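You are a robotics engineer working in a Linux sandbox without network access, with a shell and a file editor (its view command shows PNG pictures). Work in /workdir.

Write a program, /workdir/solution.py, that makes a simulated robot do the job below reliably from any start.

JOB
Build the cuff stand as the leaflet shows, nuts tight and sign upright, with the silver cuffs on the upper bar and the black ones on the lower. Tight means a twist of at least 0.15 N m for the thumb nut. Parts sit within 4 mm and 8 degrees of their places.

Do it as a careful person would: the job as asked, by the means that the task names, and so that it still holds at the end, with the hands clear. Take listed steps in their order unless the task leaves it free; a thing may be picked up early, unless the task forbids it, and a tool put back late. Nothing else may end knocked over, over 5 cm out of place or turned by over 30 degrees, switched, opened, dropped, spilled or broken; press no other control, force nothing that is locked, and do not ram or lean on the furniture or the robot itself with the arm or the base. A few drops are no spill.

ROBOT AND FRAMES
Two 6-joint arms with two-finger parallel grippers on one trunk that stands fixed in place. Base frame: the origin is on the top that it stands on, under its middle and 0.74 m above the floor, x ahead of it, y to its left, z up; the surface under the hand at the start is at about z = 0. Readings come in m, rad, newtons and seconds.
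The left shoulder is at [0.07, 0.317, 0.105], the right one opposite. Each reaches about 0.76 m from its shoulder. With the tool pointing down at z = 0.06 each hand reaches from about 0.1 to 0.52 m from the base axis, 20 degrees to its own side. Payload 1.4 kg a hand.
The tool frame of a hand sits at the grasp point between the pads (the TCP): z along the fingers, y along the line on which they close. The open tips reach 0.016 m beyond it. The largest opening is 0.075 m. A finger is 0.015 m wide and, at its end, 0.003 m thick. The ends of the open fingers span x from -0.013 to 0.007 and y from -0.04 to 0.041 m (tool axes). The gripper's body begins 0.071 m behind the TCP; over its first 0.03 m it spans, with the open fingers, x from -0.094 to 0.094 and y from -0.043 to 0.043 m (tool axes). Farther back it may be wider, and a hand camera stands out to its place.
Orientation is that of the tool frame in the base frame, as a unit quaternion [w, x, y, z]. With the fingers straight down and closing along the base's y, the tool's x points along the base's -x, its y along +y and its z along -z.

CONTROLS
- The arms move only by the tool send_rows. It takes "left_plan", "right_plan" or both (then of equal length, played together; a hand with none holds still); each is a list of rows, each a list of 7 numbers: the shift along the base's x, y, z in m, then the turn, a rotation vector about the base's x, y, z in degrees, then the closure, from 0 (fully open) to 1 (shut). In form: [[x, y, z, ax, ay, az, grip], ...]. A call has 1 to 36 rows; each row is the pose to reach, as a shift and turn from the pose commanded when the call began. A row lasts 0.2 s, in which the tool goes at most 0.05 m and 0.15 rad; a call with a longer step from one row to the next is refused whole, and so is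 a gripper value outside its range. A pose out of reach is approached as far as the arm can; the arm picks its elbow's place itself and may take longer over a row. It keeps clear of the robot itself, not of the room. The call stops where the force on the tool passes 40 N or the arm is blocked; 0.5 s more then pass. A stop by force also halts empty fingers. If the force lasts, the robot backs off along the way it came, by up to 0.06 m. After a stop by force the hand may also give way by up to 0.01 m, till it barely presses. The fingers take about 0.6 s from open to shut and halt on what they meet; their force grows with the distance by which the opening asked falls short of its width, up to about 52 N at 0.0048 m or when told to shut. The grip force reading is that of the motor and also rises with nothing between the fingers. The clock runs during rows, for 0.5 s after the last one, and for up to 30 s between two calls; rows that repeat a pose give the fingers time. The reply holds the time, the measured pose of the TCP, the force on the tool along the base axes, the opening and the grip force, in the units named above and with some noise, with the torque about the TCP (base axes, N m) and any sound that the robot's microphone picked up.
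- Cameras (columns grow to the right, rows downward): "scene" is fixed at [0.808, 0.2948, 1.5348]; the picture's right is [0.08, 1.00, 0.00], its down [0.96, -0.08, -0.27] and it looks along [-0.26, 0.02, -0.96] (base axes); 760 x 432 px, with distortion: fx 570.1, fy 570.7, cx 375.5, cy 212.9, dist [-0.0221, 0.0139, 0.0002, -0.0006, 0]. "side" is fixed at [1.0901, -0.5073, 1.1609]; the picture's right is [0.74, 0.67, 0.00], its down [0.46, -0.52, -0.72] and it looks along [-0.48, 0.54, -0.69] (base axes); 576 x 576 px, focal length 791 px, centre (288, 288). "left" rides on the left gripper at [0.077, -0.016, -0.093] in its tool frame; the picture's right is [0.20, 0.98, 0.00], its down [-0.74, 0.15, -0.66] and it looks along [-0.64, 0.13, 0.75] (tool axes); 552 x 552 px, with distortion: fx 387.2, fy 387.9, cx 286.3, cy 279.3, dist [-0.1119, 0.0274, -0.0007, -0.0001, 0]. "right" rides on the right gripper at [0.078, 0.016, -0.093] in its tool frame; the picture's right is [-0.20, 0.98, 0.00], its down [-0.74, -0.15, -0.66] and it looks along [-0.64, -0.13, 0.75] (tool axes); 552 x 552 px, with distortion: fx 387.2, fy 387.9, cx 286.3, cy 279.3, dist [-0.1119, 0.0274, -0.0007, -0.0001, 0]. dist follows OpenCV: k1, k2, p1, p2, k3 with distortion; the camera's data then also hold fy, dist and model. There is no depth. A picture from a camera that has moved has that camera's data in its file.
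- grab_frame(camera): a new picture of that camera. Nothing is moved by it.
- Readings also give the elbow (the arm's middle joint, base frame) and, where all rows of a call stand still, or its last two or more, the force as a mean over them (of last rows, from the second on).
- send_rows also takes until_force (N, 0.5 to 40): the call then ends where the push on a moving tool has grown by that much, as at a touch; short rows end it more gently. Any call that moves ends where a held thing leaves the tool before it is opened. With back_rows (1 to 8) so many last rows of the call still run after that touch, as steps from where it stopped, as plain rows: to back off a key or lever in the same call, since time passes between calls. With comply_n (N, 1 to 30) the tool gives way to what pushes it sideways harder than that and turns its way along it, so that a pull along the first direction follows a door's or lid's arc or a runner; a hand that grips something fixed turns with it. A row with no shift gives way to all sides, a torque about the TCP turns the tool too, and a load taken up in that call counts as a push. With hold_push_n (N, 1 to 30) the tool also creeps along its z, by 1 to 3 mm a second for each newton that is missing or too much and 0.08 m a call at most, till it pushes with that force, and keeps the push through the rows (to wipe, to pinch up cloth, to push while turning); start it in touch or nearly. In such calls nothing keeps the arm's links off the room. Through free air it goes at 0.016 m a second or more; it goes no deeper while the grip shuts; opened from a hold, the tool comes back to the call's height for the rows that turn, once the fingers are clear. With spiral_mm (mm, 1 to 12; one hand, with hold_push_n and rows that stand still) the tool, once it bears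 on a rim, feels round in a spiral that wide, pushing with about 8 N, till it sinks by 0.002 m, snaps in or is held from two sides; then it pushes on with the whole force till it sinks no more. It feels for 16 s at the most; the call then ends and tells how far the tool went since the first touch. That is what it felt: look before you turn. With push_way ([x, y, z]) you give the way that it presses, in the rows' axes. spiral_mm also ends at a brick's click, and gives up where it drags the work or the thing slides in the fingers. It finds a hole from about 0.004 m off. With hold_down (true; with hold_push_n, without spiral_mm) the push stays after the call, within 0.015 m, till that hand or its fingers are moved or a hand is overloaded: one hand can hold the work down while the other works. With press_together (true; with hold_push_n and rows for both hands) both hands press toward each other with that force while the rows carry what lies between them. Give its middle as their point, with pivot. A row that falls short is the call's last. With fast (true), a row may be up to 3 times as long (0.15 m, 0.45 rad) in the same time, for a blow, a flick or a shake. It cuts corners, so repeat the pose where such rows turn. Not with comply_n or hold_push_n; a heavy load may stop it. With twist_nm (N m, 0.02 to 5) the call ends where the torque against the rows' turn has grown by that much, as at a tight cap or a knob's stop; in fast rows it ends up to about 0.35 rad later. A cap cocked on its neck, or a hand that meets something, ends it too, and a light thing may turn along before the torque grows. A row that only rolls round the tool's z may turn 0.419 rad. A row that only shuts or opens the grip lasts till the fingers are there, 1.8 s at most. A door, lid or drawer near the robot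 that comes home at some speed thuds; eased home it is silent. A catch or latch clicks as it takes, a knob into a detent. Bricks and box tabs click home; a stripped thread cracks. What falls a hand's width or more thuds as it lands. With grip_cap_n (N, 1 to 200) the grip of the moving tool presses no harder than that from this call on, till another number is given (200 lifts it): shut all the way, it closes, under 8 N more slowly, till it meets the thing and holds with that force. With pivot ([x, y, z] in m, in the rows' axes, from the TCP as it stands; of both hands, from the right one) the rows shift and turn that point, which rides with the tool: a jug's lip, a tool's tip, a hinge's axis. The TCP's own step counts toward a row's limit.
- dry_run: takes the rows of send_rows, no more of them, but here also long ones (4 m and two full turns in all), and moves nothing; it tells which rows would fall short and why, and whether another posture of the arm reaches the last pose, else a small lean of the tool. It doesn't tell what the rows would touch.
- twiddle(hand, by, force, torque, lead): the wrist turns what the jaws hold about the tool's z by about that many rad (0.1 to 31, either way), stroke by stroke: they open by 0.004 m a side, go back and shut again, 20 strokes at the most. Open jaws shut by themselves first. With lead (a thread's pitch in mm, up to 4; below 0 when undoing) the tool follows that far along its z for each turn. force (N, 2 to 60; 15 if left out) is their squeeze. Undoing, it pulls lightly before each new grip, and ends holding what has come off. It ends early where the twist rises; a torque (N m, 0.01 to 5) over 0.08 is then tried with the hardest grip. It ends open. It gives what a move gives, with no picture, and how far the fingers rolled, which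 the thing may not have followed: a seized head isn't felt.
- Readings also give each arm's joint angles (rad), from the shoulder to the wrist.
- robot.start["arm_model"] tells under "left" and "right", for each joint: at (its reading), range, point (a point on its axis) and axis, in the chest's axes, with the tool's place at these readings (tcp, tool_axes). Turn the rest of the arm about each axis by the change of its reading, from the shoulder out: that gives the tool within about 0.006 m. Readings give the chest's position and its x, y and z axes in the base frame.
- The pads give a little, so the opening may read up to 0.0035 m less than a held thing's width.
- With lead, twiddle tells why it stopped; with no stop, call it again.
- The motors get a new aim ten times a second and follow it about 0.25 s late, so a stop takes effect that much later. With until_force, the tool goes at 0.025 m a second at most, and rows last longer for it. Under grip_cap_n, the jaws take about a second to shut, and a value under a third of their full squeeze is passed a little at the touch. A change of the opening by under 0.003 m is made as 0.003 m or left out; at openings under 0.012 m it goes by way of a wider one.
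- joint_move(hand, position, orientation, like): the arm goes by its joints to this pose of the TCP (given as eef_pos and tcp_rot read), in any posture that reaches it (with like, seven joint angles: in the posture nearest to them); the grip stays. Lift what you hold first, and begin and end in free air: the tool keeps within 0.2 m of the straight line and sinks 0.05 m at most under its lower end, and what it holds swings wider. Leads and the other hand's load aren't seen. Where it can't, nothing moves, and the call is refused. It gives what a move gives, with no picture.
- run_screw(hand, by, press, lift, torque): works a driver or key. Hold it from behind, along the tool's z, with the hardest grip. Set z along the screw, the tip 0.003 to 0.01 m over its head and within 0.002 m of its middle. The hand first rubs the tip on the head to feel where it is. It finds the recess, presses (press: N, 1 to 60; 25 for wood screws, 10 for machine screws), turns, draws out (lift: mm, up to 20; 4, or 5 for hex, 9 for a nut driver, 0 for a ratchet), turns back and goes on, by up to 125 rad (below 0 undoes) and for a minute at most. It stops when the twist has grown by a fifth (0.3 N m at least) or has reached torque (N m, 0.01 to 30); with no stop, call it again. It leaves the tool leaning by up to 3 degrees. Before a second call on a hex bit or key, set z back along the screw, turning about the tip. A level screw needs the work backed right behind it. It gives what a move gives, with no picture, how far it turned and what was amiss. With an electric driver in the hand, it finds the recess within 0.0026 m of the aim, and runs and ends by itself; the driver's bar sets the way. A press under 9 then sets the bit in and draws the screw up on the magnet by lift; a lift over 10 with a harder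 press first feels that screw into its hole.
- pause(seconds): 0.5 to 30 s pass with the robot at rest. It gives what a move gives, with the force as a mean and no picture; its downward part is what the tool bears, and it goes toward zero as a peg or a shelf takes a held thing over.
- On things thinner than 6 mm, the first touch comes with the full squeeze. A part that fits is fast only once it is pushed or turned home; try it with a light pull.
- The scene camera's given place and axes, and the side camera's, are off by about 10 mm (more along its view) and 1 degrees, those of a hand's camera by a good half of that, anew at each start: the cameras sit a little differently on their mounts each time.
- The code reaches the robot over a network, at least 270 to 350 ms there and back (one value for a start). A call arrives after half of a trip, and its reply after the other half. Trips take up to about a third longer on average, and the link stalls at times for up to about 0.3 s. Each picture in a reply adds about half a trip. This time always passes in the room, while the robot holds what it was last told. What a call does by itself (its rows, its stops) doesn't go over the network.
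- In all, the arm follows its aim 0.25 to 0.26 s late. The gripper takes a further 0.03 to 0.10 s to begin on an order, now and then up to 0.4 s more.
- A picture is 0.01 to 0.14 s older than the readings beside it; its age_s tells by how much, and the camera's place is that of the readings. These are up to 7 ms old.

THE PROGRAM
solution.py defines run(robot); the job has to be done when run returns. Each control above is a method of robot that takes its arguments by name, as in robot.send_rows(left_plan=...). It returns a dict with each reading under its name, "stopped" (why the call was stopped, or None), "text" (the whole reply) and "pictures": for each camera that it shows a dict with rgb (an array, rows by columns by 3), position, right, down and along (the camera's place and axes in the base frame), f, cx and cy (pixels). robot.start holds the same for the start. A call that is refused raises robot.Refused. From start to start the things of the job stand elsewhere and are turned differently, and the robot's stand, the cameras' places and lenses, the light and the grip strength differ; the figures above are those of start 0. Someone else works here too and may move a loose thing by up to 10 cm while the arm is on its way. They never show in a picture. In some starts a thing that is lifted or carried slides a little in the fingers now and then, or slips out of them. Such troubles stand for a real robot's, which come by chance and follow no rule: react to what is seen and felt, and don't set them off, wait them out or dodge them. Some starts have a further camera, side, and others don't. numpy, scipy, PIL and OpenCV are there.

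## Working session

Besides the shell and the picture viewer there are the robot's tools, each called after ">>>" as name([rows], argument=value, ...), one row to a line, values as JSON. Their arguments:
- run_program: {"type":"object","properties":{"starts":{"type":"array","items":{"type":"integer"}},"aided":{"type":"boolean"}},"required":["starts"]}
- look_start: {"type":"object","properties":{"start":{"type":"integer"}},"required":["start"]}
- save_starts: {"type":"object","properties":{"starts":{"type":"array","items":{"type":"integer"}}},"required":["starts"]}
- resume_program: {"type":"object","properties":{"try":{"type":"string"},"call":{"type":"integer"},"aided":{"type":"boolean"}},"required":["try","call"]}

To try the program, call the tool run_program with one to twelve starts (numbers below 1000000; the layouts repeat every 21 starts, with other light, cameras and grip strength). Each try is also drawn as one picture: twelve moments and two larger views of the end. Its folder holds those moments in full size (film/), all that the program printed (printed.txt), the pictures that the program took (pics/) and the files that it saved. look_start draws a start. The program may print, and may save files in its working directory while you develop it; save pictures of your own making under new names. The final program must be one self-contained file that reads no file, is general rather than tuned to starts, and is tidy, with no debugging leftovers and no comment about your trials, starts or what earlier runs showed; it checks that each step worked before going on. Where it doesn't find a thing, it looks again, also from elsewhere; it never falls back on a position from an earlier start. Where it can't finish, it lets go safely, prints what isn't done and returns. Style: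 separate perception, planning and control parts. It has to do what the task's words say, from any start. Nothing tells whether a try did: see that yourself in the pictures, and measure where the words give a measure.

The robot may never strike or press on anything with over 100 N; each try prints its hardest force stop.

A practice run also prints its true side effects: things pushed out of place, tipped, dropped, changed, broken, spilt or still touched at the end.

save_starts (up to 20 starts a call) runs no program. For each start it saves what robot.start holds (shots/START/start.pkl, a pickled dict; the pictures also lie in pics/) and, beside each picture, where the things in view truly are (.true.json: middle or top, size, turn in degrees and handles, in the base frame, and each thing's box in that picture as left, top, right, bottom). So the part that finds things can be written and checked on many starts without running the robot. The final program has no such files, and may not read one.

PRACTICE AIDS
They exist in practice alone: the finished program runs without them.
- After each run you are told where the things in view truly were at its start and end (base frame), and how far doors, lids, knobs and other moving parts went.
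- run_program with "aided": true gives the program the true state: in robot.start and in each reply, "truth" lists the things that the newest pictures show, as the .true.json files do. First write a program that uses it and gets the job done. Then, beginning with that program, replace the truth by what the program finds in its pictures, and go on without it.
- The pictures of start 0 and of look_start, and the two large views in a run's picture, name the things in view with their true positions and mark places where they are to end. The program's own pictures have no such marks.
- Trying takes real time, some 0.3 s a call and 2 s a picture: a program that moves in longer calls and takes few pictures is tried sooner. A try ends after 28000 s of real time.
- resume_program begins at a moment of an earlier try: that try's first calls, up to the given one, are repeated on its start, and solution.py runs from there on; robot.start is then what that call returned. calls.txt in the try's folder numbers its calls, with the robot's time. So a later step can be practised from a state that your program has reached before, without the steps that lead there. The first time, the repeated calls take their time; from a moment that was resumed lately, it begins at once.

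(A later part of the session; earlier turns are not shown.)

```bash
cd /workdir; ls; wc -l src/*
```

```text
dev
old
pics
runs
shots
solution.py
src
start0
      0 src/__pycache__
      5 src/_head.txt
    233 src/a_geometry.py
    163 src/b_arm.py
    242 src/c_vision.py
    221 src/d_parts.py
     98 src/e2_eyes.py
    245 src/e3_finding.py
    174 src/e_belief.py
    513 src/f_planning.py
    115 src/g_control.py
    383 src/h_skills.py
    240 src/i_job.py
   2632 total
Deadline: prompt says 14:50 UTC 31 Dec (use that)
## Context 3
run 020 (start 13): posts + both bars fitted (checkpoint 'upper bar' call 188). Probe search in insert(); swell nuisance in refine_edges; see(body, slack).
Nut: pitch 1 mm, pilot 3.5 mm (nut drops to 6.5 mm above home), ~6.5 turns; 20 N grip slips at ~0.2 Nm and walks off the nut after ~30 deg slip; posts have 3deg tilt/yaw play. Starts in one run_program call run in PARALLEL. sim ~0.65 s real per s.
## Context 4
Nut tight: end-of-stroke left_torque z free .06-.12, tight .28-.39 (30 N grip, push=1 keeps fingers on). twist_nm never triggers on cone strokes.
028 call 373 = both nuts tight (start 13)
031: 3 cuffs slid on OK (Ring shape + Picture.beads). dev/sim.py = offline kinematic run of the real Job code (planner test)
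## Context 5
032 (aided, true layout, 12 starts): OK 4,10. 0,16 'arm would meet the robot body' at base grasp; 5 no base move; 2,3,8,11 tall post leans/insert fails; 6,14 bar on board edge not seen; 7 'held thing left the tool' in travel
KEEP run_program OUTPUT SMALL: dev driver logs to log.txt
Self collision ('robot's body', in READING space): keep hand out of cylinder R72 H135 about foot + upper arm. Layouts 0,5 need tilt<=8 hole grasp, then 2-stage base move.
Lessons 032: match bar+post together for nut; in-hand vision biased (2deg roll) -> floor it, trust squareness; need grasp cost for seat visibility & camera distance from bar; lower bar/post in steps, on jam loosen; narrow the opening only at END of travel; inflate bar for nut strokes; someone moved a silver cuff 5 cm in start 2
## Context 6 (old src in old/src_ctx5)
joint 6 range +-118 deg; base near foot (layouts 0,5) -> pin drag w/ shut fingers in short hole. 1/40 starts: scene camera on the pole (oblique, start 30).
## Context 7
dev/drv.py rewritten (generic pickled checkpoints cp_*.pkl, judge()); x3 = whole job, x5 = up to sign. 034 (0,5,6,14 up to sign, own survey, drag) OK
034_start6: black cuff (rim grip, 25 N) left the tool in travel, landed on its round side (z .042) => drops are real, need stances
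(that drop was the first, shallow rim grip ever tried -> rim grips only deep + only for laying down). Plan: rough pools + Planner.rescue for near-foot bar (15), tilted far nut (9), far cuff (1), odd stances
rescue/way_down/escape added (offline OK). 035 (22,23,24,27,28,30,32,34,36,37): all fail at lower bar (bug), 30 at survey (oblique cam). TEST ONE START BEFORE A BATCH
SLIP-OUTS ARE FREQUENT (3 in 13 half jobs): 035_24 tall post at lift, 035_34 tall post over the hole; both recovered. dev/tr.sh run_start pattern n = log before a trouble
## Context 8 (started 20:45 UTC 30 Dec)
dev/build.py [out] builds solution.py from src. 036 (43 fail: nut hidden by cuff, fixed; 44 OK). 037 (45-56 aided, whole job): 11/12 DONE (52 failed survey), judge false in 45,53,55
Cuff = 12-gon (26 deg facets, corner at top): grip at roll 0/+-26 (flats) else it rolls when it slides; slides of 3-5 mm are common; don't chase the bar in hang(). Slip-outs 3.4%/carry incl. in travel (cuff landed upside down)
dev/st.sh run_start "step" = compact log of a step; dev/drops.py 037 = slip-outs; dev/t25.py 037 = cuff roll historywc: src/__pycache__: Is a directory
```

```bash
cd /workdir; cat src/_head.txt; cat src/e3_finding.py; cat src/e2_eyes.py
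```

```text
"""Builds the cuff stand with the left arm, in the leaflet's order.

Perception finds the parts in the scene picture, sharpens their poses with the hand camera, and learns the arm's errors
on the way. Planning picks grasps, places and routes. Control sends the rows and checks what each move has done.
"""
from e2_eyes import *  # dev


# ----------------------------------------------------------------------------------------------
# Perception: finding things anywhere on the table by their colours, in a picture from above
# ----------------------------------------------------------------------------------------------

# Brightness, redness and yellowness against the board's (logarithms), and how much each varies.
MATERIALS = {
    'board': ((-0.1, 0.0, 0.0), (0.3, 0.045, 0.05)),
    'pale wood': ((0.05, 0.19, 0.16), (0.25, 0.05, 0.06)),
    'dark wood': ((-0.35, 0.4, 0.2), (0.3, 0.07, 0.08)),
    'velvet': ((-0.47, 0.88, -0.2), (0.4, 0.2, 0.13)),
    'brass': ((-0.15, 0.23, 0.54), (0.45, 0.06, 0.14)),
    'glare': ((0.6, 0.08, 0.1), (0.15, 0.07, 0.2)),
    'black': ((-0.8, 0.1, -0.02), (0.25, 0.05, 0.06)),
    'silver': ((-0.1, 0.1, -0.01), (0.25, 0.04, 0.06)),
}
GLOSSY = ('brass', 'pale wood')

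# How a kind looks from above as it lies. Patches are (material, weight, x range, y range in mm) at that height;
# the look repeats after period degrees, tells the turn to within doubt degrees, and a clear score is not chance.
Look = namedtuple('Look', 'height period doubt clear patches')


def post_look(body):
    half = body / 2
    return Look(0.018, 360, 4, 0.66, [('dark wood', 1, (-half, half), (-9, 9)),
                                      ('brass', 0.5, (half + 2, half + SPIGOT + 4), (-4, 4))])


LOOKS = {
    BASE: Look(0.026, 180, 2.5, 0.66, [('dark wood', 1, (-99, 99), (-77, 77))]),
    BAR: Look(0.03, 180, 3, 0.66, [('velvet', 1, (-112, -19), (-22, 22)), ('velvet', 1, (19, 112), (-22, 22)),
                                   ('dark wood', 0.3, (-15, 15), (-22, 22))]),
    TALL_POST: post_look(TALL_BODY),
    SHORT_POST: post_look(SHORT_BODY),
    BLACK_CUFF: Look(0.04, 180, 12, 0.5, [('black', 1, (-22, 22), (-31, 31))]),
    SILVER_CUFF: Look(0.04, 180, 12, 0.45, [('silver', 1, (-22, 22), (-31, 31))]),
    HOLDER: Look(0.014, 180, 8, 0.33, [('pale wood', 1, (-29, 29), (-19, 19))]),
    NUT: Look(0.012, 1, 0.1, 0.5, [('brass', 1, (-10, 10), (-10, 10))]),
}
Find = namedtuple('Find', 'score T')


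class Overview:
    """A picture, laid out as a map of the table that tells of each spot what it seems made of."""
    CELL, CORNER, CELLS = 0.0025, np.array([0.0, -0.3]), (310, 530)

    def __init__(self, picture, camera):
        self.camera = camera
        self.picture = picture.shrunk(min(1.0, camera[2, 3] / picture.focal[0] / 0.002), picture.rgb)
        red, green, blue = np.moveaxis(np.log(cv2.GaussianBlur(self.picture.rgb, (0, 0), 1.0) + 8), 2, 0)
        self.tones = np.dstack([(red + green + blue) / 3, red - green, green - blue])
        self.open = np.ones(red.shape, np.float32)
        self.spots = self.CORNER + self.CELL * np.moveaxis(np.indices(self.CELLS), 0, 2)
        self.shares = {}

    def pixels(self, points):
        return self.picture.project(carry(inverse(self.camera), points))

    def plan(self, image, z):
        """An image of the picture's size as a map of the level z, with zeros out of view."""
        pixels = self.pixels(np.dstack([self.spots, np.full(self.CELLS, z)]))
        return np.float32(sample(image, pixels) * self.picture.contains(pixels, 0))

    def stencil(self, xs, ys, yaw, radius, grow=0):
        """How much of each cell about the origin a turned rectangle (mm) covers."""
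        cell = self.CELL / MM
        u, v = np.indices((2 * int(radius / cell) + 1,) * 2) - int(radius / cell)
        x, y = cell * (u * np.cos(yaw) + v * np.sin(yaw)), cell * (v * np.cos(yaw) - u * np.sin(yaw))
        inside = np.min([x - xs[0], xs[1] - x, y - ys[0], ys[1] - y], axis=0) + grow
        return np.float32(np.clip(inside / cell + 0.5, 0, 1))

    def peak(self, scores, yaws):
        k, i, j = np.unravel_index(scores.argmax(), scores.shape)
        return Find(scores[k, i, j], shift(*self.spots[i, j]) @ turn(Z, yaws[k]))

    def find_board(self):
        """The rectangle that is greenest against its surroundings."""
        seen, redness = self.plan(self.open, BOARD_TOP), self.plan(self.tones[..., 1], BOARD_TOP)
        least = np.percentile(redness[seen > 0.5], 8)
        green = np.float32(np.clip(1 - (redness - least) / 0.07, -1, 1) * seen)
        yaws, scores = np.arange(75, 105.1, 0.75) * DEG, []
        for yaw in yaws:
            inner, outer = (self.stencil((-414, 414), (-164, 164), yaw, 490, grow) for grow in (0, 25))
            rim = outer - inner
            scores.append(cv2.filter2D(green, -1, inner / inner.sum() - rim / rim.sum(), borderType=cv2.BORDER_CONSTANT))
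        best = self.peak(np.array(scores) / 2, yaws)
        return best._replace(T=shift(z=BOARD_TOP) @ best.T)

    def hide(self, outlines, margin=0.0):
        """Leaves out of account what lies within each set of points."""
        for points in outlines:
            ahead = carry(inverse(self.camera), points)
            if (ahead[:, 2] > 0.02).all():
                hull = cv2.convexHull(np.int32(np.round(self.picture.project(ahead))))
                cv2.fillConvexPoly(self.open, hull, 0)
                cv2.polylines(self.open, [hull], True, 0, 1 + round(2 * margin * self.picture.focal[0] / ahead[:, 2].mean()))

    def sort_colours(self, board):
        """Tells the materials apart by their colours against the board's; False if too little of it shows."""
        spots = self.pixels(carry(board, np.mgrid[-0.4:0.4:0.01, -0.15:0.15:0.01, :1].reshape(3, -1).T))
        spots = spots[self.picture.contains(spots) & (sample(self.open, spots) > 0.5)]
        if len(spots) < 60:
            return False
        tones = sample(self.tones, spots)
        tones = self.tones - np.median(tones[tones[:, 1] < np.percentile(tones[:, 1], 15) + 0.05], axis=0)
        grey = np.log(self.picture.rgb.mean(2) + 8)
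        grain = np.sqrt(cv2.GaussianBlur((grey - cv2.GaussianBlur(grey, (0, 0), 1.3)) ** 2, (0, 0), 1.5))
        likely = {name: (1 + (((tones - mean) / deviation) ** 2).sum(2) / 6) ** -4.5
                  for name, (mean, deviation) in MATERIALS.items()}
        total = sum(likely.values()) + 0.01
        self.shares = {name: np.float32((likely[name] + (name in GLOSSY) * likely['glare']) / total) for name in likely}
        for name in ('black', 'silver'):
            self.shares[name] *= np.clip(grain / 0.06 - 0.7, 0, 1)
        return True

    def scores(self, kind, yaws):
        """For each turn and spot, how well the kind's patches are filled, less what spills round them."""
        look = LOOKS[kind]
        radius = max(np.hypot(np.abs(xs).max(), np.abs(ys).max()) for _, _, xs, ys in look.patches) + 14
        weight = sum(patch[1] for patch in look.patches)
        scores = np.zeros((len(yaws), *self.CELLS), np.float32)
        for material in sorted({patch[0] for patch in look.patches}):
            plan = self.plan(self.shares[material] * self.open, BOARD_TOP + look.height)
            patches = [patch[1:] for patch in look.patches if patch[0] == material]
            for k, yaw in enumerate(yaws):
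                inner, near, far = ([self.stencil(xs, ys, yaw, radius, grow) for _, xs, ys in patches]
                                    for grow in (0, 3, 12))
                rim = np.max(far, axis=0) - np.max(near, axis=0)
                kernel = sum(share * (area / area.sum() - rim / rim.sum()) for (share, _, _), area in zip(patches, inner))
                scores[k] += cv2.filter2D(plan, -1, kernel / weight, borderType=cv2.BORDER_CONSTANT)
        return scores

    def find(self, kind, board, shunned):
        """The likeliest pose of such a thing on or beside the board, away from the shunned places."""
        yaws = np.arange(0, LOOKS[kind].period, 5 if kind.shape.radius > 0.1 else 10) * DEG
        beyond = -0.015 if kind is HOLDER else 0.13  # the holder has the table's colour
        allowed = (np.abs((self.spots - board[:2, 3]) @ board[:2, :2]) < BOARD.shape.corners.max(0)[:2] + beyond).all(2)
        for place in shunned:
            allowed &= np.linalg.norm(self.spots - place[:2], axis=2) > 0.02
        score, T = self.peak(self.scores(kind, yaws) * allowed, yaws)
        return Find(score, shift(z=BOARD_TOP) @ T @ kind.rest)

    def find_again(self, kind, T):
        """The best find close to a pose, or None if a thing there would be partly hidden."""
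        pixels = self.pixels(carry(T, kind.shape.points))
        if (sample(self.open, pixels) * self.picture.contains(pixels)).mean() < 0.97:
            return None
        lying = T @ inverse(kind.rest)
        yaws = [heading(lying[:3, 0])]
        near = np.linalg.norm(self.spots - lying[:2, 3], axis=2) < 0.03
        score, T = self.peak(np.where(near, self.scores(kind, yaws), -1), yaws)
        return Find(score, shift(z=BOARD_TOP) @ T @ kind.rest)


class Scout:
    """Keeps stock of the loose things, with the scene camera and the hand camera."""
    BALL = unit(np.array(list(itertools.product((-1, 0, 1), repeat=3))))

    def __init__(self, robot, belief):
        self.robot, self.belief = robot, belief
        self.mistakes = []
        belief.place(belief.scene, Picture(robot.start['pictures']['scene']).given_pose, spread((8, 8, 12), 0.8))

    def scene_picture(self):
        return Picture(self.robot.grab_frame(camera='scene')['pictures']['scene'])

    def overview(self, picture, camera, leave_out):
        """The picture's map without the robot and the bodies to leave out; None if it shows too little."""
        belief = self.belief
        view = Overview(picture, belief.where(camera))
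        links, thick = belief.arm.link_balls(belief.true_postures(belief.posture))
        hand = carry(belief.where(belief.hand), np.vstack([PALM_BALLS[:, :3], opened_fingers(belief.opening)]))
        centres, radii = np.vstack([carry(belief.stand, links), hand]), np.r_[thick, PALM_BALLS[:, 3], FINGER_BALLS[:, 3]]
        view.hide(centres[:, None] + radii[:, None, None] * self.BALL, 0.012 if camera is belief.scene else 0.003)
        if belief.board.state == MISSING:
            board = view.find_board()
            note_find('board', board)  # dev
            if board.score < 0.3:
                return None
            self.sight(belief.board, board.T, camera, 1)
        view.hide(carry(T, solid.corners) for shape, T in belief.fixtures() for solid in shape.solids)
        for body in leave_out:
            self.hide(view, body)
        return view if view.sort_colours(belief.board.T) else None

    def hide(self, view, body):
        view.hide([carry(self.belief.where(body), solid.corners) for solid in body.kind.shape.solids], 0.003)

    def sight(self, body, T, camera, turn_doubt):
        """Takes in that the camera shows the body lying at T, which is as uncertain as the camera's own place."""
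        belief = self.belief
        belief.place(body, T, level_spread(T, (100, 100, 0.3), (0.25, 0.25, turn_doubt)), state=SIGHTED)
        frame = belief.between(camera, body)
        ray, information = unit(inverse(frame.T)[:3, 3]), np.zeros((6, 6))
        information[:3, :3] = (np.eye(3) - np.outer(ray, ray)) / 0.004 ** 2
        belief.observe(frame, frame.T, information)

    def missing(self):
        return [body for body in self.belief.stock if body.state == MISSING]

    def search(self, picture, camera, strictness=1.0):
        """Looks in the picture for each thing that is missing."""
        belief = self.belief
        known = [body for body in belief.things() if body.state != MISSING and body is not belief.board]
        view = self.overview(picture, camera, known) if self.missing() else None
        for body in self.missing() if view else []:
            look = LOOKS[body.kind]
            find = view.find(body.kind, belief.board.T, [place for kind, place in self.mistakes if kind is body.kind])
            note_find(body.name, find)  # dev
            if find.score > strictness * look.clear:
                self.sight(body, find.T, camera, look.doubt)
                self.hide(view, body)

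    def give_up_on(self, body):
        """The body is not where it was thought to be. Only the base, with all on it, is still kept clear of."""
        belief = self.belief
        self.mistakes.append((body.kind, belief.where(body)[:3, 3]))
        belief.attach(body, None)
        body.state, body.T = MISSING, body.T if body is belief.base else None

    def notice_moves(self):
        """Looks with the scene camera whether loose things have been moved, and if so, where to."""
        belief, picture, moved = self.belief, self.scene_picture(), []
        riders = [body for body in belief.things() if body.parent not in (None, belief.holder)]
        view = self.overview(picture, belief.scene, riders)
        for body in belief.stock if view else []:
            loose = body.state == SURE and body.parent is None and body is not belief.holder
            find = loose and view.find_again(body.kind, body.T)
            if find:
                before, body.sighting = body.sighting or Find(LOOKS[body.kind].clear, body.T), find
                if find.score < 0.6 * before.score or np.linalg.norm((find.T - before.T)[:2, 3]) > 0.013:
                    print('   MOVED?', body.name, round(before.score, 2), round(find.score, 2), (find.T - before.T)[:2, 3] * 1000)  # dev
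                    body.state, self.mistakes = MISSING, []
                    moved.append(body)
        if moved:
            self.search(picture, belief.scene)
        for body in moved:
            body.state = SIGHTED


def note_find(name, find):  # dev
    print('      find', name, '%.2f' % find.score, np.round(find.T[:2, 3], 3), round(heading(find.T[:3, 0]) / DEG))  # dev
from e_belief import *  # dev


# ----------------------------------------------------------------------------------------------
# Perception: what the hand camera tells about things whose places are roughly known
# ----------------------------------------------------------------------------------------------

def plausible(expected, T, covariance):
    off = motion_between(expected, T)
    return off @ np.linalg.solve(covariance, off) < 20


def floored(information, covariance):
    """The information that is left when a further error is reckoned with."""
    return information @ np.linalg.inv(np.eye(6) + covariance @ information)


class Eyes:
    def __init__(self, robot, belief):
        self.robot, self.belief = robot, belief
        self.picture = self.hand = self.fingers = None

    def snap(self):
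        belief = self.belief
        self.picture = Picture(self.robot.grab_frame(camera='left')['pictures']['left'])
        belief.arrive(belief.arm.backward(self.picture.given_pose @ inverse(CAMERA_MOUNT)))
        self.hand, self.fingers = hand_shape(belief.opening)

    def screens(self, body):
        """What may hide the body, in the camera's axes."""
        belief = self.belief
        eye = inverse(belief.where(belief.camera))
        others = [(other.kind.shape, eye @ belief.where(other), 0.7 * MM) for other in belief.things()
                  if other is not body and other.kind is not BOARD]
        return [(self.hand, inverse(belief.camera.T), 0.8 * MM), *others]

    def share_in_view(self, body):
        """How much of the body's edges should show in the picture."""
        T, shape = self.belief.between(self.belief.camera, body).T, body.kind.shape
        if not self.picture.contains(self.picture.project(carry(T, shape.points))).any():
            return 0.0
        shown = len(Sight(self.picture, shape, T, self.screens(body)).points)
        return shown / max(len(shape.seen_from(inverse(T)[:3, 3])), 1)

    def see_fingers(self):
        frame = self.belief.between(self.belief.camera, self.belief.hand)
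        match = match_edges(self.picture, self.fingers, frame.T, self.belief.doubt(frame) + spread(0.3, 0.1))
        note('fingers', match, frame)  # dev
        if match.share > 0.6:
            self.belief.observe(frame, match.T, floored(match.information, spread(0.1, 0.03)))

    def see(self, body, slack=None):
        """Whether the body shows about where it is believed to be; if so, the belief is sharpened.

        Slack is the covariance of a move that it may have made since it was last seen."""
        belief, kind, screens = self.belief, body.kind, self.screens(body)
        frame = belief.between(belief.camera, body)
        doubt = 2 * belief.doubt(frame) + spread(0.5, 0.2)
        match, moved = match_edges(self.picture, kind.shape, frame.T, doubt, screens), 0
        if slack is not None:
            other = match_edges(self.picture, kind.shape, frame.T, doubt + slack, screens)
            off = motion_between(frame.T, other.T)
            surprise = off @ floored(other.information, doubt) @ off
            if surprise > 12 and (other.share > match.share + 0.04 or not plausible(frame.T, match.T, doubt)):
                note('(tight)', match, frame)  # dev
                match, moved = other, slack
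        seen = match.share > kind.least_share and match.count > 15 and plausible(frame.T, match.T, doubt + moved)
        note(body.name, match, frame, seen, belief)  # dev
        if seen:
            blur = kind.blur + (spread(0.3, 0.8) if body.parent is belief.hand else 0)
            belief.loosen(body, moved)
            belief.observe(frame, match.T, floored(match.information, blur))
        return seen

    def see_lying(self, body):
        """The same for a loose thing, which may lie tilted on an edge."""
        return self.see(body, level_spread(self.belief.where(body), (4, 4, 7), (14, 14, 6)))

    def recognise(self, body):
        """The same for a thing that was only sighted from afar, and may lie in any of its stances."""
        belief, kind, screens = self.belief, body.kind, self.screens(body)

        def merit(k):
            frame = belief.between(belief.camera, body) @ kind.stances[k]
            slack = level_spread(belief.where(body) @ kind.stances[k], (2, 2, 4), (7, 7, 2))
            match = match_edges(self.picture, kind.shape, frame.T, 2 * belief.doubt(frame) + slack, screens)
            note('(stance %d)' % k, match, frame)  # dev
            off = motion_between(frame.T, match.T)[3:]
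            return match.share - 0.15 * np.linalg.norm(off) - 0.04 * apart(pose(), kind.stances[k])[1]

        if len(kind.stances) > 1 and not any(other.parent is body for other in belief.things()):
            belief.attach(body, body.parent, kind.stances[max(range(len(kind.stances)), key=merit)])
        return self.see_lying(body)


def note(name, match, frame, seen=None, belief=None):  # dev
    K = np.repeat([1000, 57.3], 3)  # dev
    print('      see', name, seen, 'share %.2f n %d' % (match.share, match.count), 'off', np.round(motion_between(frame.T, match.T) * K, 1), '' if belief is None else 'sd %s' % np.round(np.sqrt(np.diag(belief.doubt(frame))) * K, 1))  # dev
```

```bash
cd /workdir; cat src/i_job.py; cat dev/drv.py; cat dev/x3.py; cat dev/use.sh
```

```text
from h_skills import *  # dev


# ----------------------------------------------------------------------------------------------
# The job. Each step can be begun again after trouble, and goes on from how things then stand
# ----------------------------------------------------------------------------------------------

TRIES = 6
LOOKOUTS = [(0.3, -0.22, 0), (0.3, 0.28, 0), (0.33, 0.03, 0)]  # spots to look toward, from the arm's foot
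PLACE_TOLERANCE, TURN_TOLERANCE = 0.004, 8 * DEG


class Job(Worker):
    def __init__(self, robot):
        super().__init__(robot)
        self.first_picture = Picture(robot.start['pictures']['scene'])
        self.fitted = {'base': self.belief.base}

    # Knowing where things are

    def survey(self):
        self.scout.search(self.first_picture, self.belief.scene)
        posture = self.hand.posture
        self.hand.follow([np.r_[max(posture[0], -20 * DEG), posture[1:]]], pace=0.6)
        self.take_stock()

    def take_stock(self):
        """Makes sure of where each loose thing lies, looking from place after place for what is missing."""
        belief, scout = self.belief, self.scout
        self.confirm_sighted()
        scout.mistakes = []
        for strictness, lookout in itertools.product((1, 0.55), LOOKOUTS):
            if scout.missing():
                self.look_toward(belief.arm.foot + lookout, 0.3)
                scout.search(scout.scene_picture(), belief.scene, strictness)
                scout.search(self.eyes.picture, belief.camera, strictness)
                self.confirm_sighted()
        for body in scout.missing():
            if body is not belief.holder or belief.sign.parent is body:
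                raise Trouble(f'a {body.name} is nowhere to be found')

    def confirm_sighted(self):
        """Takes a closer look at all that was only sighted; at the base first, which tells the arm's errors best."""
        belief = self.belief
        while belief.base.state != MISSING:
            waiting = [body for body in belief.stock if body.state == SIGHTED]
            if not waiting:
                break
            body = min(waiting, key=lambda body: (body is not belief.base, apart(belief.where(body), self.hand.T)[0]))
            for distance in (0.22, 0.19):
                if body.state == SIGHTED:
                    self.look_at(body, distance)
                    self.recognise(body)
            if body.state == SIGHTED:
                self.scout.give_up_on(body)
            for other in waiting if belief.base.state == SURE else []:
                close = other.state == SIGHTED and apart(belief.where(other), belief.where(belief.camera))[0] < 0.3
                if close and self.eyes.share_in_view(other) > 0.85:
                    self.recognise(other)

    def recognise(self, body):
        sign = self.belief.sign
        if self.eyes.recognise(body) and (sign.parent is not body or body.kind is BASE or self.eyes.see(sign)):
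            body.state = SURE

    def loose(self, kind):
        return [body for body in self.belief.things() if body.kind is kind and body not in self.fitted.values()]

    # Getting ready

    def place_base(self):
        planner = self.planner
        for _ in range(4):
            self.take_stock()
            if planner.handy(self.belief.base.T):
                return
            plan = planner.base_move()
            if plan.grasp:
                return self.carry_base(plan)
            self.drag_base(planner.base_drag())
        raise Trouble('there is no way to turn the base')

    def shift_part(self, body, plan):
        self.take(body, plan.grasp)
        self.set_down(plan.way)
        self.confirm_sighted()

    def make_room(self):
        """Lays aside the parts that are hard to get at, or will be once the stand has grown."""
        base, planner = self.belief.base, self.planner
        self.take_stock()
        last_steps = {step.kind: (ways, built) for step, ways, built in imagined(base.T) if step.kind is not SIGN}
        for kind, (ways, built) in last_steps.items():
            for body in self.loose(kind):
                later = planner.room(body).plus(built)
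                if planner.take_strain(body, later) > 5:
                    plan = planner.regrasp(kind, body.T, ways, planner.room(body), later)
                    plan = plan if plan.cost < 7 else min(plan, planner.rescue(body, later), key=lambda plan: plan.cost)
                    print('aside', body.name, planner.take_strain(body, later), plan.cost)  # dev
                    if plan.grasp:
                        self.shift_part(body, plan)

    # The leaflet's steps

    def fetch(self, step):
        """Takes up a part for the step in a grasp that serves it, if need be by laying it down once."""
        belief, planner = self.belief, self.planner
        for turn_count in range(4):
            self.take_stock()
            ways = [belief.where(self.fitted[step.seat]) @ step.way @ twin for twin in step.kind.twins]
            parts = [(body, belief.where(body), planner.room(body)) for body in self.loose(step.kind)]
            plan, body = best_of((planner.transfer(step.kind, T, ways, room), body) for body, T, room in parts)
            print('direct', plan.cost)  # dev
            if step.kind is not SIGN and plan.cost > 4 + 3 * turn_count:
                detour, other = best_of((planner.regrasp(step.kind, T, ways, room, room), body) for body, T, room in parts)
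                print('detour', detour.cost)  # dev
                if not (plan.grasp or detour.grasp):
                    detour, other = best_of((planner.rescue(body, room), body) for body, _, room in parts)
                    print('detour rescue', detour.cost)  # dev
                if detour.cost + 1 < plan.cost:
                    self.shift_part(other, detour)
                    continue
            if plan.grasp:
                return self.take(body, plan.grasp)
            break
        raise Trouble(f'there is no way to take the {step.name}')

    def put_on(self, step):
        seat = self.fitted[step.seat]
        if not (self.held and self.held.kind is step.kind):
            self.fetch(step)
        way = self.way_on(seat, step.way)
        (self.slide_on if isinstance(step.kind, Cuff) else self.insert)(seat, way)
        if step.kind is NUT:
            self.start_thread(seat, way)
        self.leave_on(step)

    def leave_on(self, step):
        self.fitted[step.name] = self.held
        self.let_go(step.way[-1], step.kind.play, self.fitted[step.seat])

    def misfit(self, step):
        """How far a fitted part is seen to be from its place, as a share of what the job allows."""
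        body, seat = self.fitted[step.name], self.fitted[step.seat]
        for distance in (None, 0.17, 0.22):
            if distance:
                self.look_at(body, distance)
            self.look_at_seat(seat, 0.5)
            if self.eyes.share_in_view(body) > 0.2 and self.eyes.see(body, spread((6, 6, 8), 8)):
                break
        else:
            self.scout.give_up_on(self.fitted.pop(step.name))
            raise Trouble(f'the {step.name} is not on the stand')
        body.state, off = SURE, motion_between(step.way[-1], body.T)
        print('fitted', off * np.repeat([1000, 57.3], 3))  # dev
        if isinstance(step.kind, Cuff):
            return max(abs(off[0]) / PLACE_TOLERANCE, abs(off[3]) / TURN_TOLERANCE)
        if np.hypot(*off[:2]) > 0.006:
            self.belief.attach(self.fitted.pop(step.name), None)
            raise Trouble(f'the {step.name} has missed its place')
        return 0.0 if step.kind is NUT else off[2] / PLACE_TOLERANCE

    def adjust(self, step):
        """Takes hold of a part that sits amiss, and puts it right."""
        belief, body, seat = self.belief, self.fitted[step.name], self.fitted[step.seat]
        ways = [belief.where(seat) @ step.way[-2:]]
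        plan = self.planner.transfer(step.kind, belief.where(body), ways, self.planner.room(body))
        if not plan.grasp:
            raise Trouble(f'the {step.name} sits amiss and is out of reach')
        self.grab(body, plan.grasp)
        try:
            self.sight_in(seat, 0.5)
            self.hang(seat, step.way) if isinstance(step.kind, Cuff) else self.push_home(seat, step.way[-1])
        finally:
            self.leave_on(step)

    def fit(self, step):
        if step.name not in self.fitted:
            self.put_on(step)
        for allowed in (0.65, 0.65, 1.0):
            if self.misfit(step) < allowed:
                break
            self.adjust(step)
        else:
            raise Trouble(f'the {step.name} does not sit right')
        if step.kind is NUT:
            self.screw_down(self.fitted[step.name], self.fitted[step.seat])

    def inspect(self):
        """Looks once more at the parts that no nut holds, and puts right what has shifted."""
        for step in LEAFLET[::-1]:
            if step.kind is SIGN or isinstance(step.kind, Cuff):
                self.fit(step)

    # The whole

    def steps(self):
        return [('finding the parts', self.survey), ('placing the base', self.place_base), ('making room', self.make_room),
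                *((step.name, functools.partial(self.fit, step)) for step in LEAFLET), ('last check', self.inspect)]

    def recover(self):
        self.back_out()
        try:
            self.confirm_sighted()
            self.put_back()
        except Trouble:
            self.back_out()

    def attempt(self, name, action):
        """Tries a step till it has worked; tells whether it has."""
        for count in range(TRIES):
            try:
                if count:
                    self.recover()
                action()
                return True
            except Trouble as trouble:
                print(f'{name}: {trouble}')
                import traceback, sys; traceback.print_exc(file=sys.stdout)  # dev
        return False

    def withdraw(self):
        """Frees the hand and raises it, well away from the stand."""
        self.recover()
        base = self.belief.base
        right_of_arm = base.T is not None and base.T[1, 3] < self.belief.arm.foot[1]
        self.travel(np.r_[(-35 if right_of_arm else 45) * DEG, Router.RAISED[1:]])

    def do(self):
        """Does the job as far as it can; gives the names of the steps that are not done."""
        steps = self.steps()
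        while steps and self.attempt(*steps[0]):
            del steps[0]
        self.attempt('withdrawing', self.withdraw)
        return [name for name, _ in steps]


def run(robot):
    undone = Job(robot).do()
    print('Not done: ' + ', '.join(undone) if undone else 'The cuff stand is built.')
"""dev only: runs the job with checkpoints, overlays and a judge"""
import os; os.environ['OMP_NUM_THREADS']=os.environ['OPENBLAS_NUM_THREADS']='1'
from aid import *
from i_job import *
import glob,traceback,i_job,io
cv2.setNumThreads(1)
class Counter:
    def __init__(s,robot,n=0): s.r=robot; s.n=n; s.start=robot.start; s.Refused=robot.Refused; s.truth=[]; s.time=robot.start.get('time',0)
    def __getattr__(s,name):
        def f(**k):
            s.n+=1; out=getattr(s.r,name)(**k); s.last=name; s.time=out.get('time',s.time)
            if out.get('truth'): s.truth=out['truth']
            return out
        return f
NAMES={v:k for k,v in KINDS.items()}
class Pk(pickle.Pickler):
    def persistent_id(s,o):
        if isinstance(o,Counter): return 'robot'
        if isinstance(o,Kind): return NAMES[o]
        if isinstance(o,(Picture,Shape)): return 'none'
class Un(pickle.Unpickler):
    def persistent_load(s,k): return s.robot if k=='robot' else KINDS.get(k)
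def save(job,robot,tag,done):
    job.hand.play([job.hand.target]); h=job.hand; pools,job.planner.pools=job.planner.pools,{}
    h.reply={k:v for k,v in h.reply.items() if k not in('pictures','truth')}
    f=io.BytesIO(); Pk(f).dump(job); job.planner.pools=pools
    pickle.dump(dict(tag=tag,n=robot.n,time=h.reply['time'],pos=h.reply['left_eef_pos'],done=done,job=f.getvalue()),open('cp_%04d.pkl'%robot.n,'wb'))
    print('== CHECKPOINT',tag,'call',robot.n,'t',h.reply['time'],'cpu %.0f'%time.process_time(),flush=True)
def unpack(st,robot=None):
    u=Un(io.BytesIO(st['job'])); u.robot=robot; return u.load()
def load(raw):
    t=raw.start['time']
    for f in sorted(glob.glob('/workdir/runs/*_start%d/cp_*.pkl'%start_no()))[::-1]:
        st=pickle.load(open(f,'rb'))
        if abs(st['time']-t)<3 and np.abs(np.subtract(st['pos'],raw.start['left_eef_pos'])).max()<.004: break
    else: raise SystemExit('no checkpoint for t=%s'%t)
    print('resumed',f,st['tag']); robot=Counter(raw,st['n']); return robot,unpack(st,robot),st['done']
def start_no(): return int(os.getcwd().split('start')[-1].split('_')[0])
def overlays(job,robot):
    b=job.belief; snap=Eyes.snap; see=Eyes.see; cur={}
    def snap2(s):
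        snap(s); cur.update(n=robot.n,items={}); print('    PIC',robot.n)
    def see2(s,body,*a,**k):
        r=see(s,body,*a,**k); cur['items'][body]=r
        rec=[(x.name,NAMES[x.kind],b.between(b.camera,x).T,cur['items'].get(x)) for x in b.things()]
        pickle.dump(dict(things=rec,opening=b.opening,camera=b.camera.T,world=b.where(b.camera),truth=robot.truth),open('v_%03d.pkl'%cur['n'],'wb')); return r
    Eyes.snap=snap2; Eyes.see=see2
def survey_errors(job):
    from p1 import layout
    L=layout(start_no()%21); b=job.belief; out=[]
    for x in b.things():
        c=[T for k,T in L if KINDS[k] is x.kind]
        if not c: continue
        W=b.where(x); T=min(c,key=lambda T:apart(T,W)[0]); a=min(apart(T@t,W)[1] for t in x.kind.twins)/DEG
        out.append('%s %s %.0f'%(NAMES[x.kind],np.round((W-T)[:3,3]*1000).astype(int),a))
    print('SURVEY',' | '.join(out))
def judge(things):
    """errors of the parts against the base, from a truth list: (verdict, text)"""
    by=lambda n:[t for t in things if t['name']==n]
    if not by('stand base'): return False,'no base in view'
    B=by('stand base')[0]; T=pose(B['centre'])@turn(Z,B['yaw']*DEG)@shift(z=.013); loc=lambda t:carry(inverse(T),t['centre'])*1000
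    if by('cream sign') and loc(by('cream sign')[0])[1]>0: T=T@turn(Z,np.pi)
    yaw=lambda t:wrap(t['yaw']-B['yaw'],180)
    lo,hi=SHORT_BODY+23,TALL_BODY+23
    want=[('sign','cream sign',(0,SLOT_Y,13)),('lbar','velvet bar',(0,SHORT_Y,lo)),('ubar','velvet bar',(0,TALL_Y,hi)),('lnut','thumb nut',(0,SHORT_Y,lo+29.1)),('unut','thumb nut',(0,TALL_Y,hi+29.1))]
    want+=[(k,n,(s*56,y,z-5)) for k,n,y,z in(('S','silver cuff',TALL_Y,hi),('B','black polish cuff',SHORT_Y,lo)) for s in(1,-1)]
    ok,txt=True,[]
    for k,n,p in want:
        if not by(n): txt.append(k+'?'); continue
        t=min(by(n),key=lambda t:np.linalg.norm(loc(t)-p)); d=loc(t)-p; e=np.linalg.norm(d); y=0 if 'nut' in k else yaw(t); ti=min(t['tilt']%180,180-t['tilt']%180) if k not in 'SB' else t['tilt']
        if e>30 and len(by(n))<2 and k!='sign': txt.append(k+'?'); continue
        bad=e>4 or abs(y)>8 or ti>8; ok&=not bad
        txt.append('%s%s(%.1f %.1f %.1f|%.0f %.0f)'%('!' if bad else '',k,*d,y,ti))
    return ok,' '.join(txt)
def main(raw,last=None):
    out=sys.stdout; sys.stdout=open('log.txt','w',buffering=1)
    if raw.start.get('time',0)>1: robot,job,done=load(raw)
    else: robot=Counter(raw); job=Job(robot); done=[]
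    overlays(job,robot); res='DONE'
    try:
        for name,f in job.steps():
            if name in done: continue
            print('==== STEP',name,flush=True)
            if not job.attempt(name,f): res='FAILED at '+name; break
            if name=='finding the parts': survey_errors(job)
            done.append(name); save(job,robot,name,done)
            if name==last: break
        if not last: job.attempt('withdrawing',job.withdraw)
    except Exception: traceback.print_exc(file=sys.stdout); res='CRASH '+traceback.format_exc()[-200:]
    robot.grab_frame(camera='scene'); pickle.dump(robot.truth,open('end.pkl','wb')); v=judge(robot.truth) if robot.truth and not last else ('','')
    n=sum(l.startswith('a_geometry.Trouble') for l in open('log.txt'))
    print('END',res,*v); print(res,'troubles',n,v[0],file=out)
from drv import *
def run(raw): main(raw)
#!/bin/bash
# make solution.py a stub that runs a dev script
echo "import sys; sys.path[:0]=['/workdir/src','/workdir/dev']
from $1 import run" > /workdir/solution.py
```

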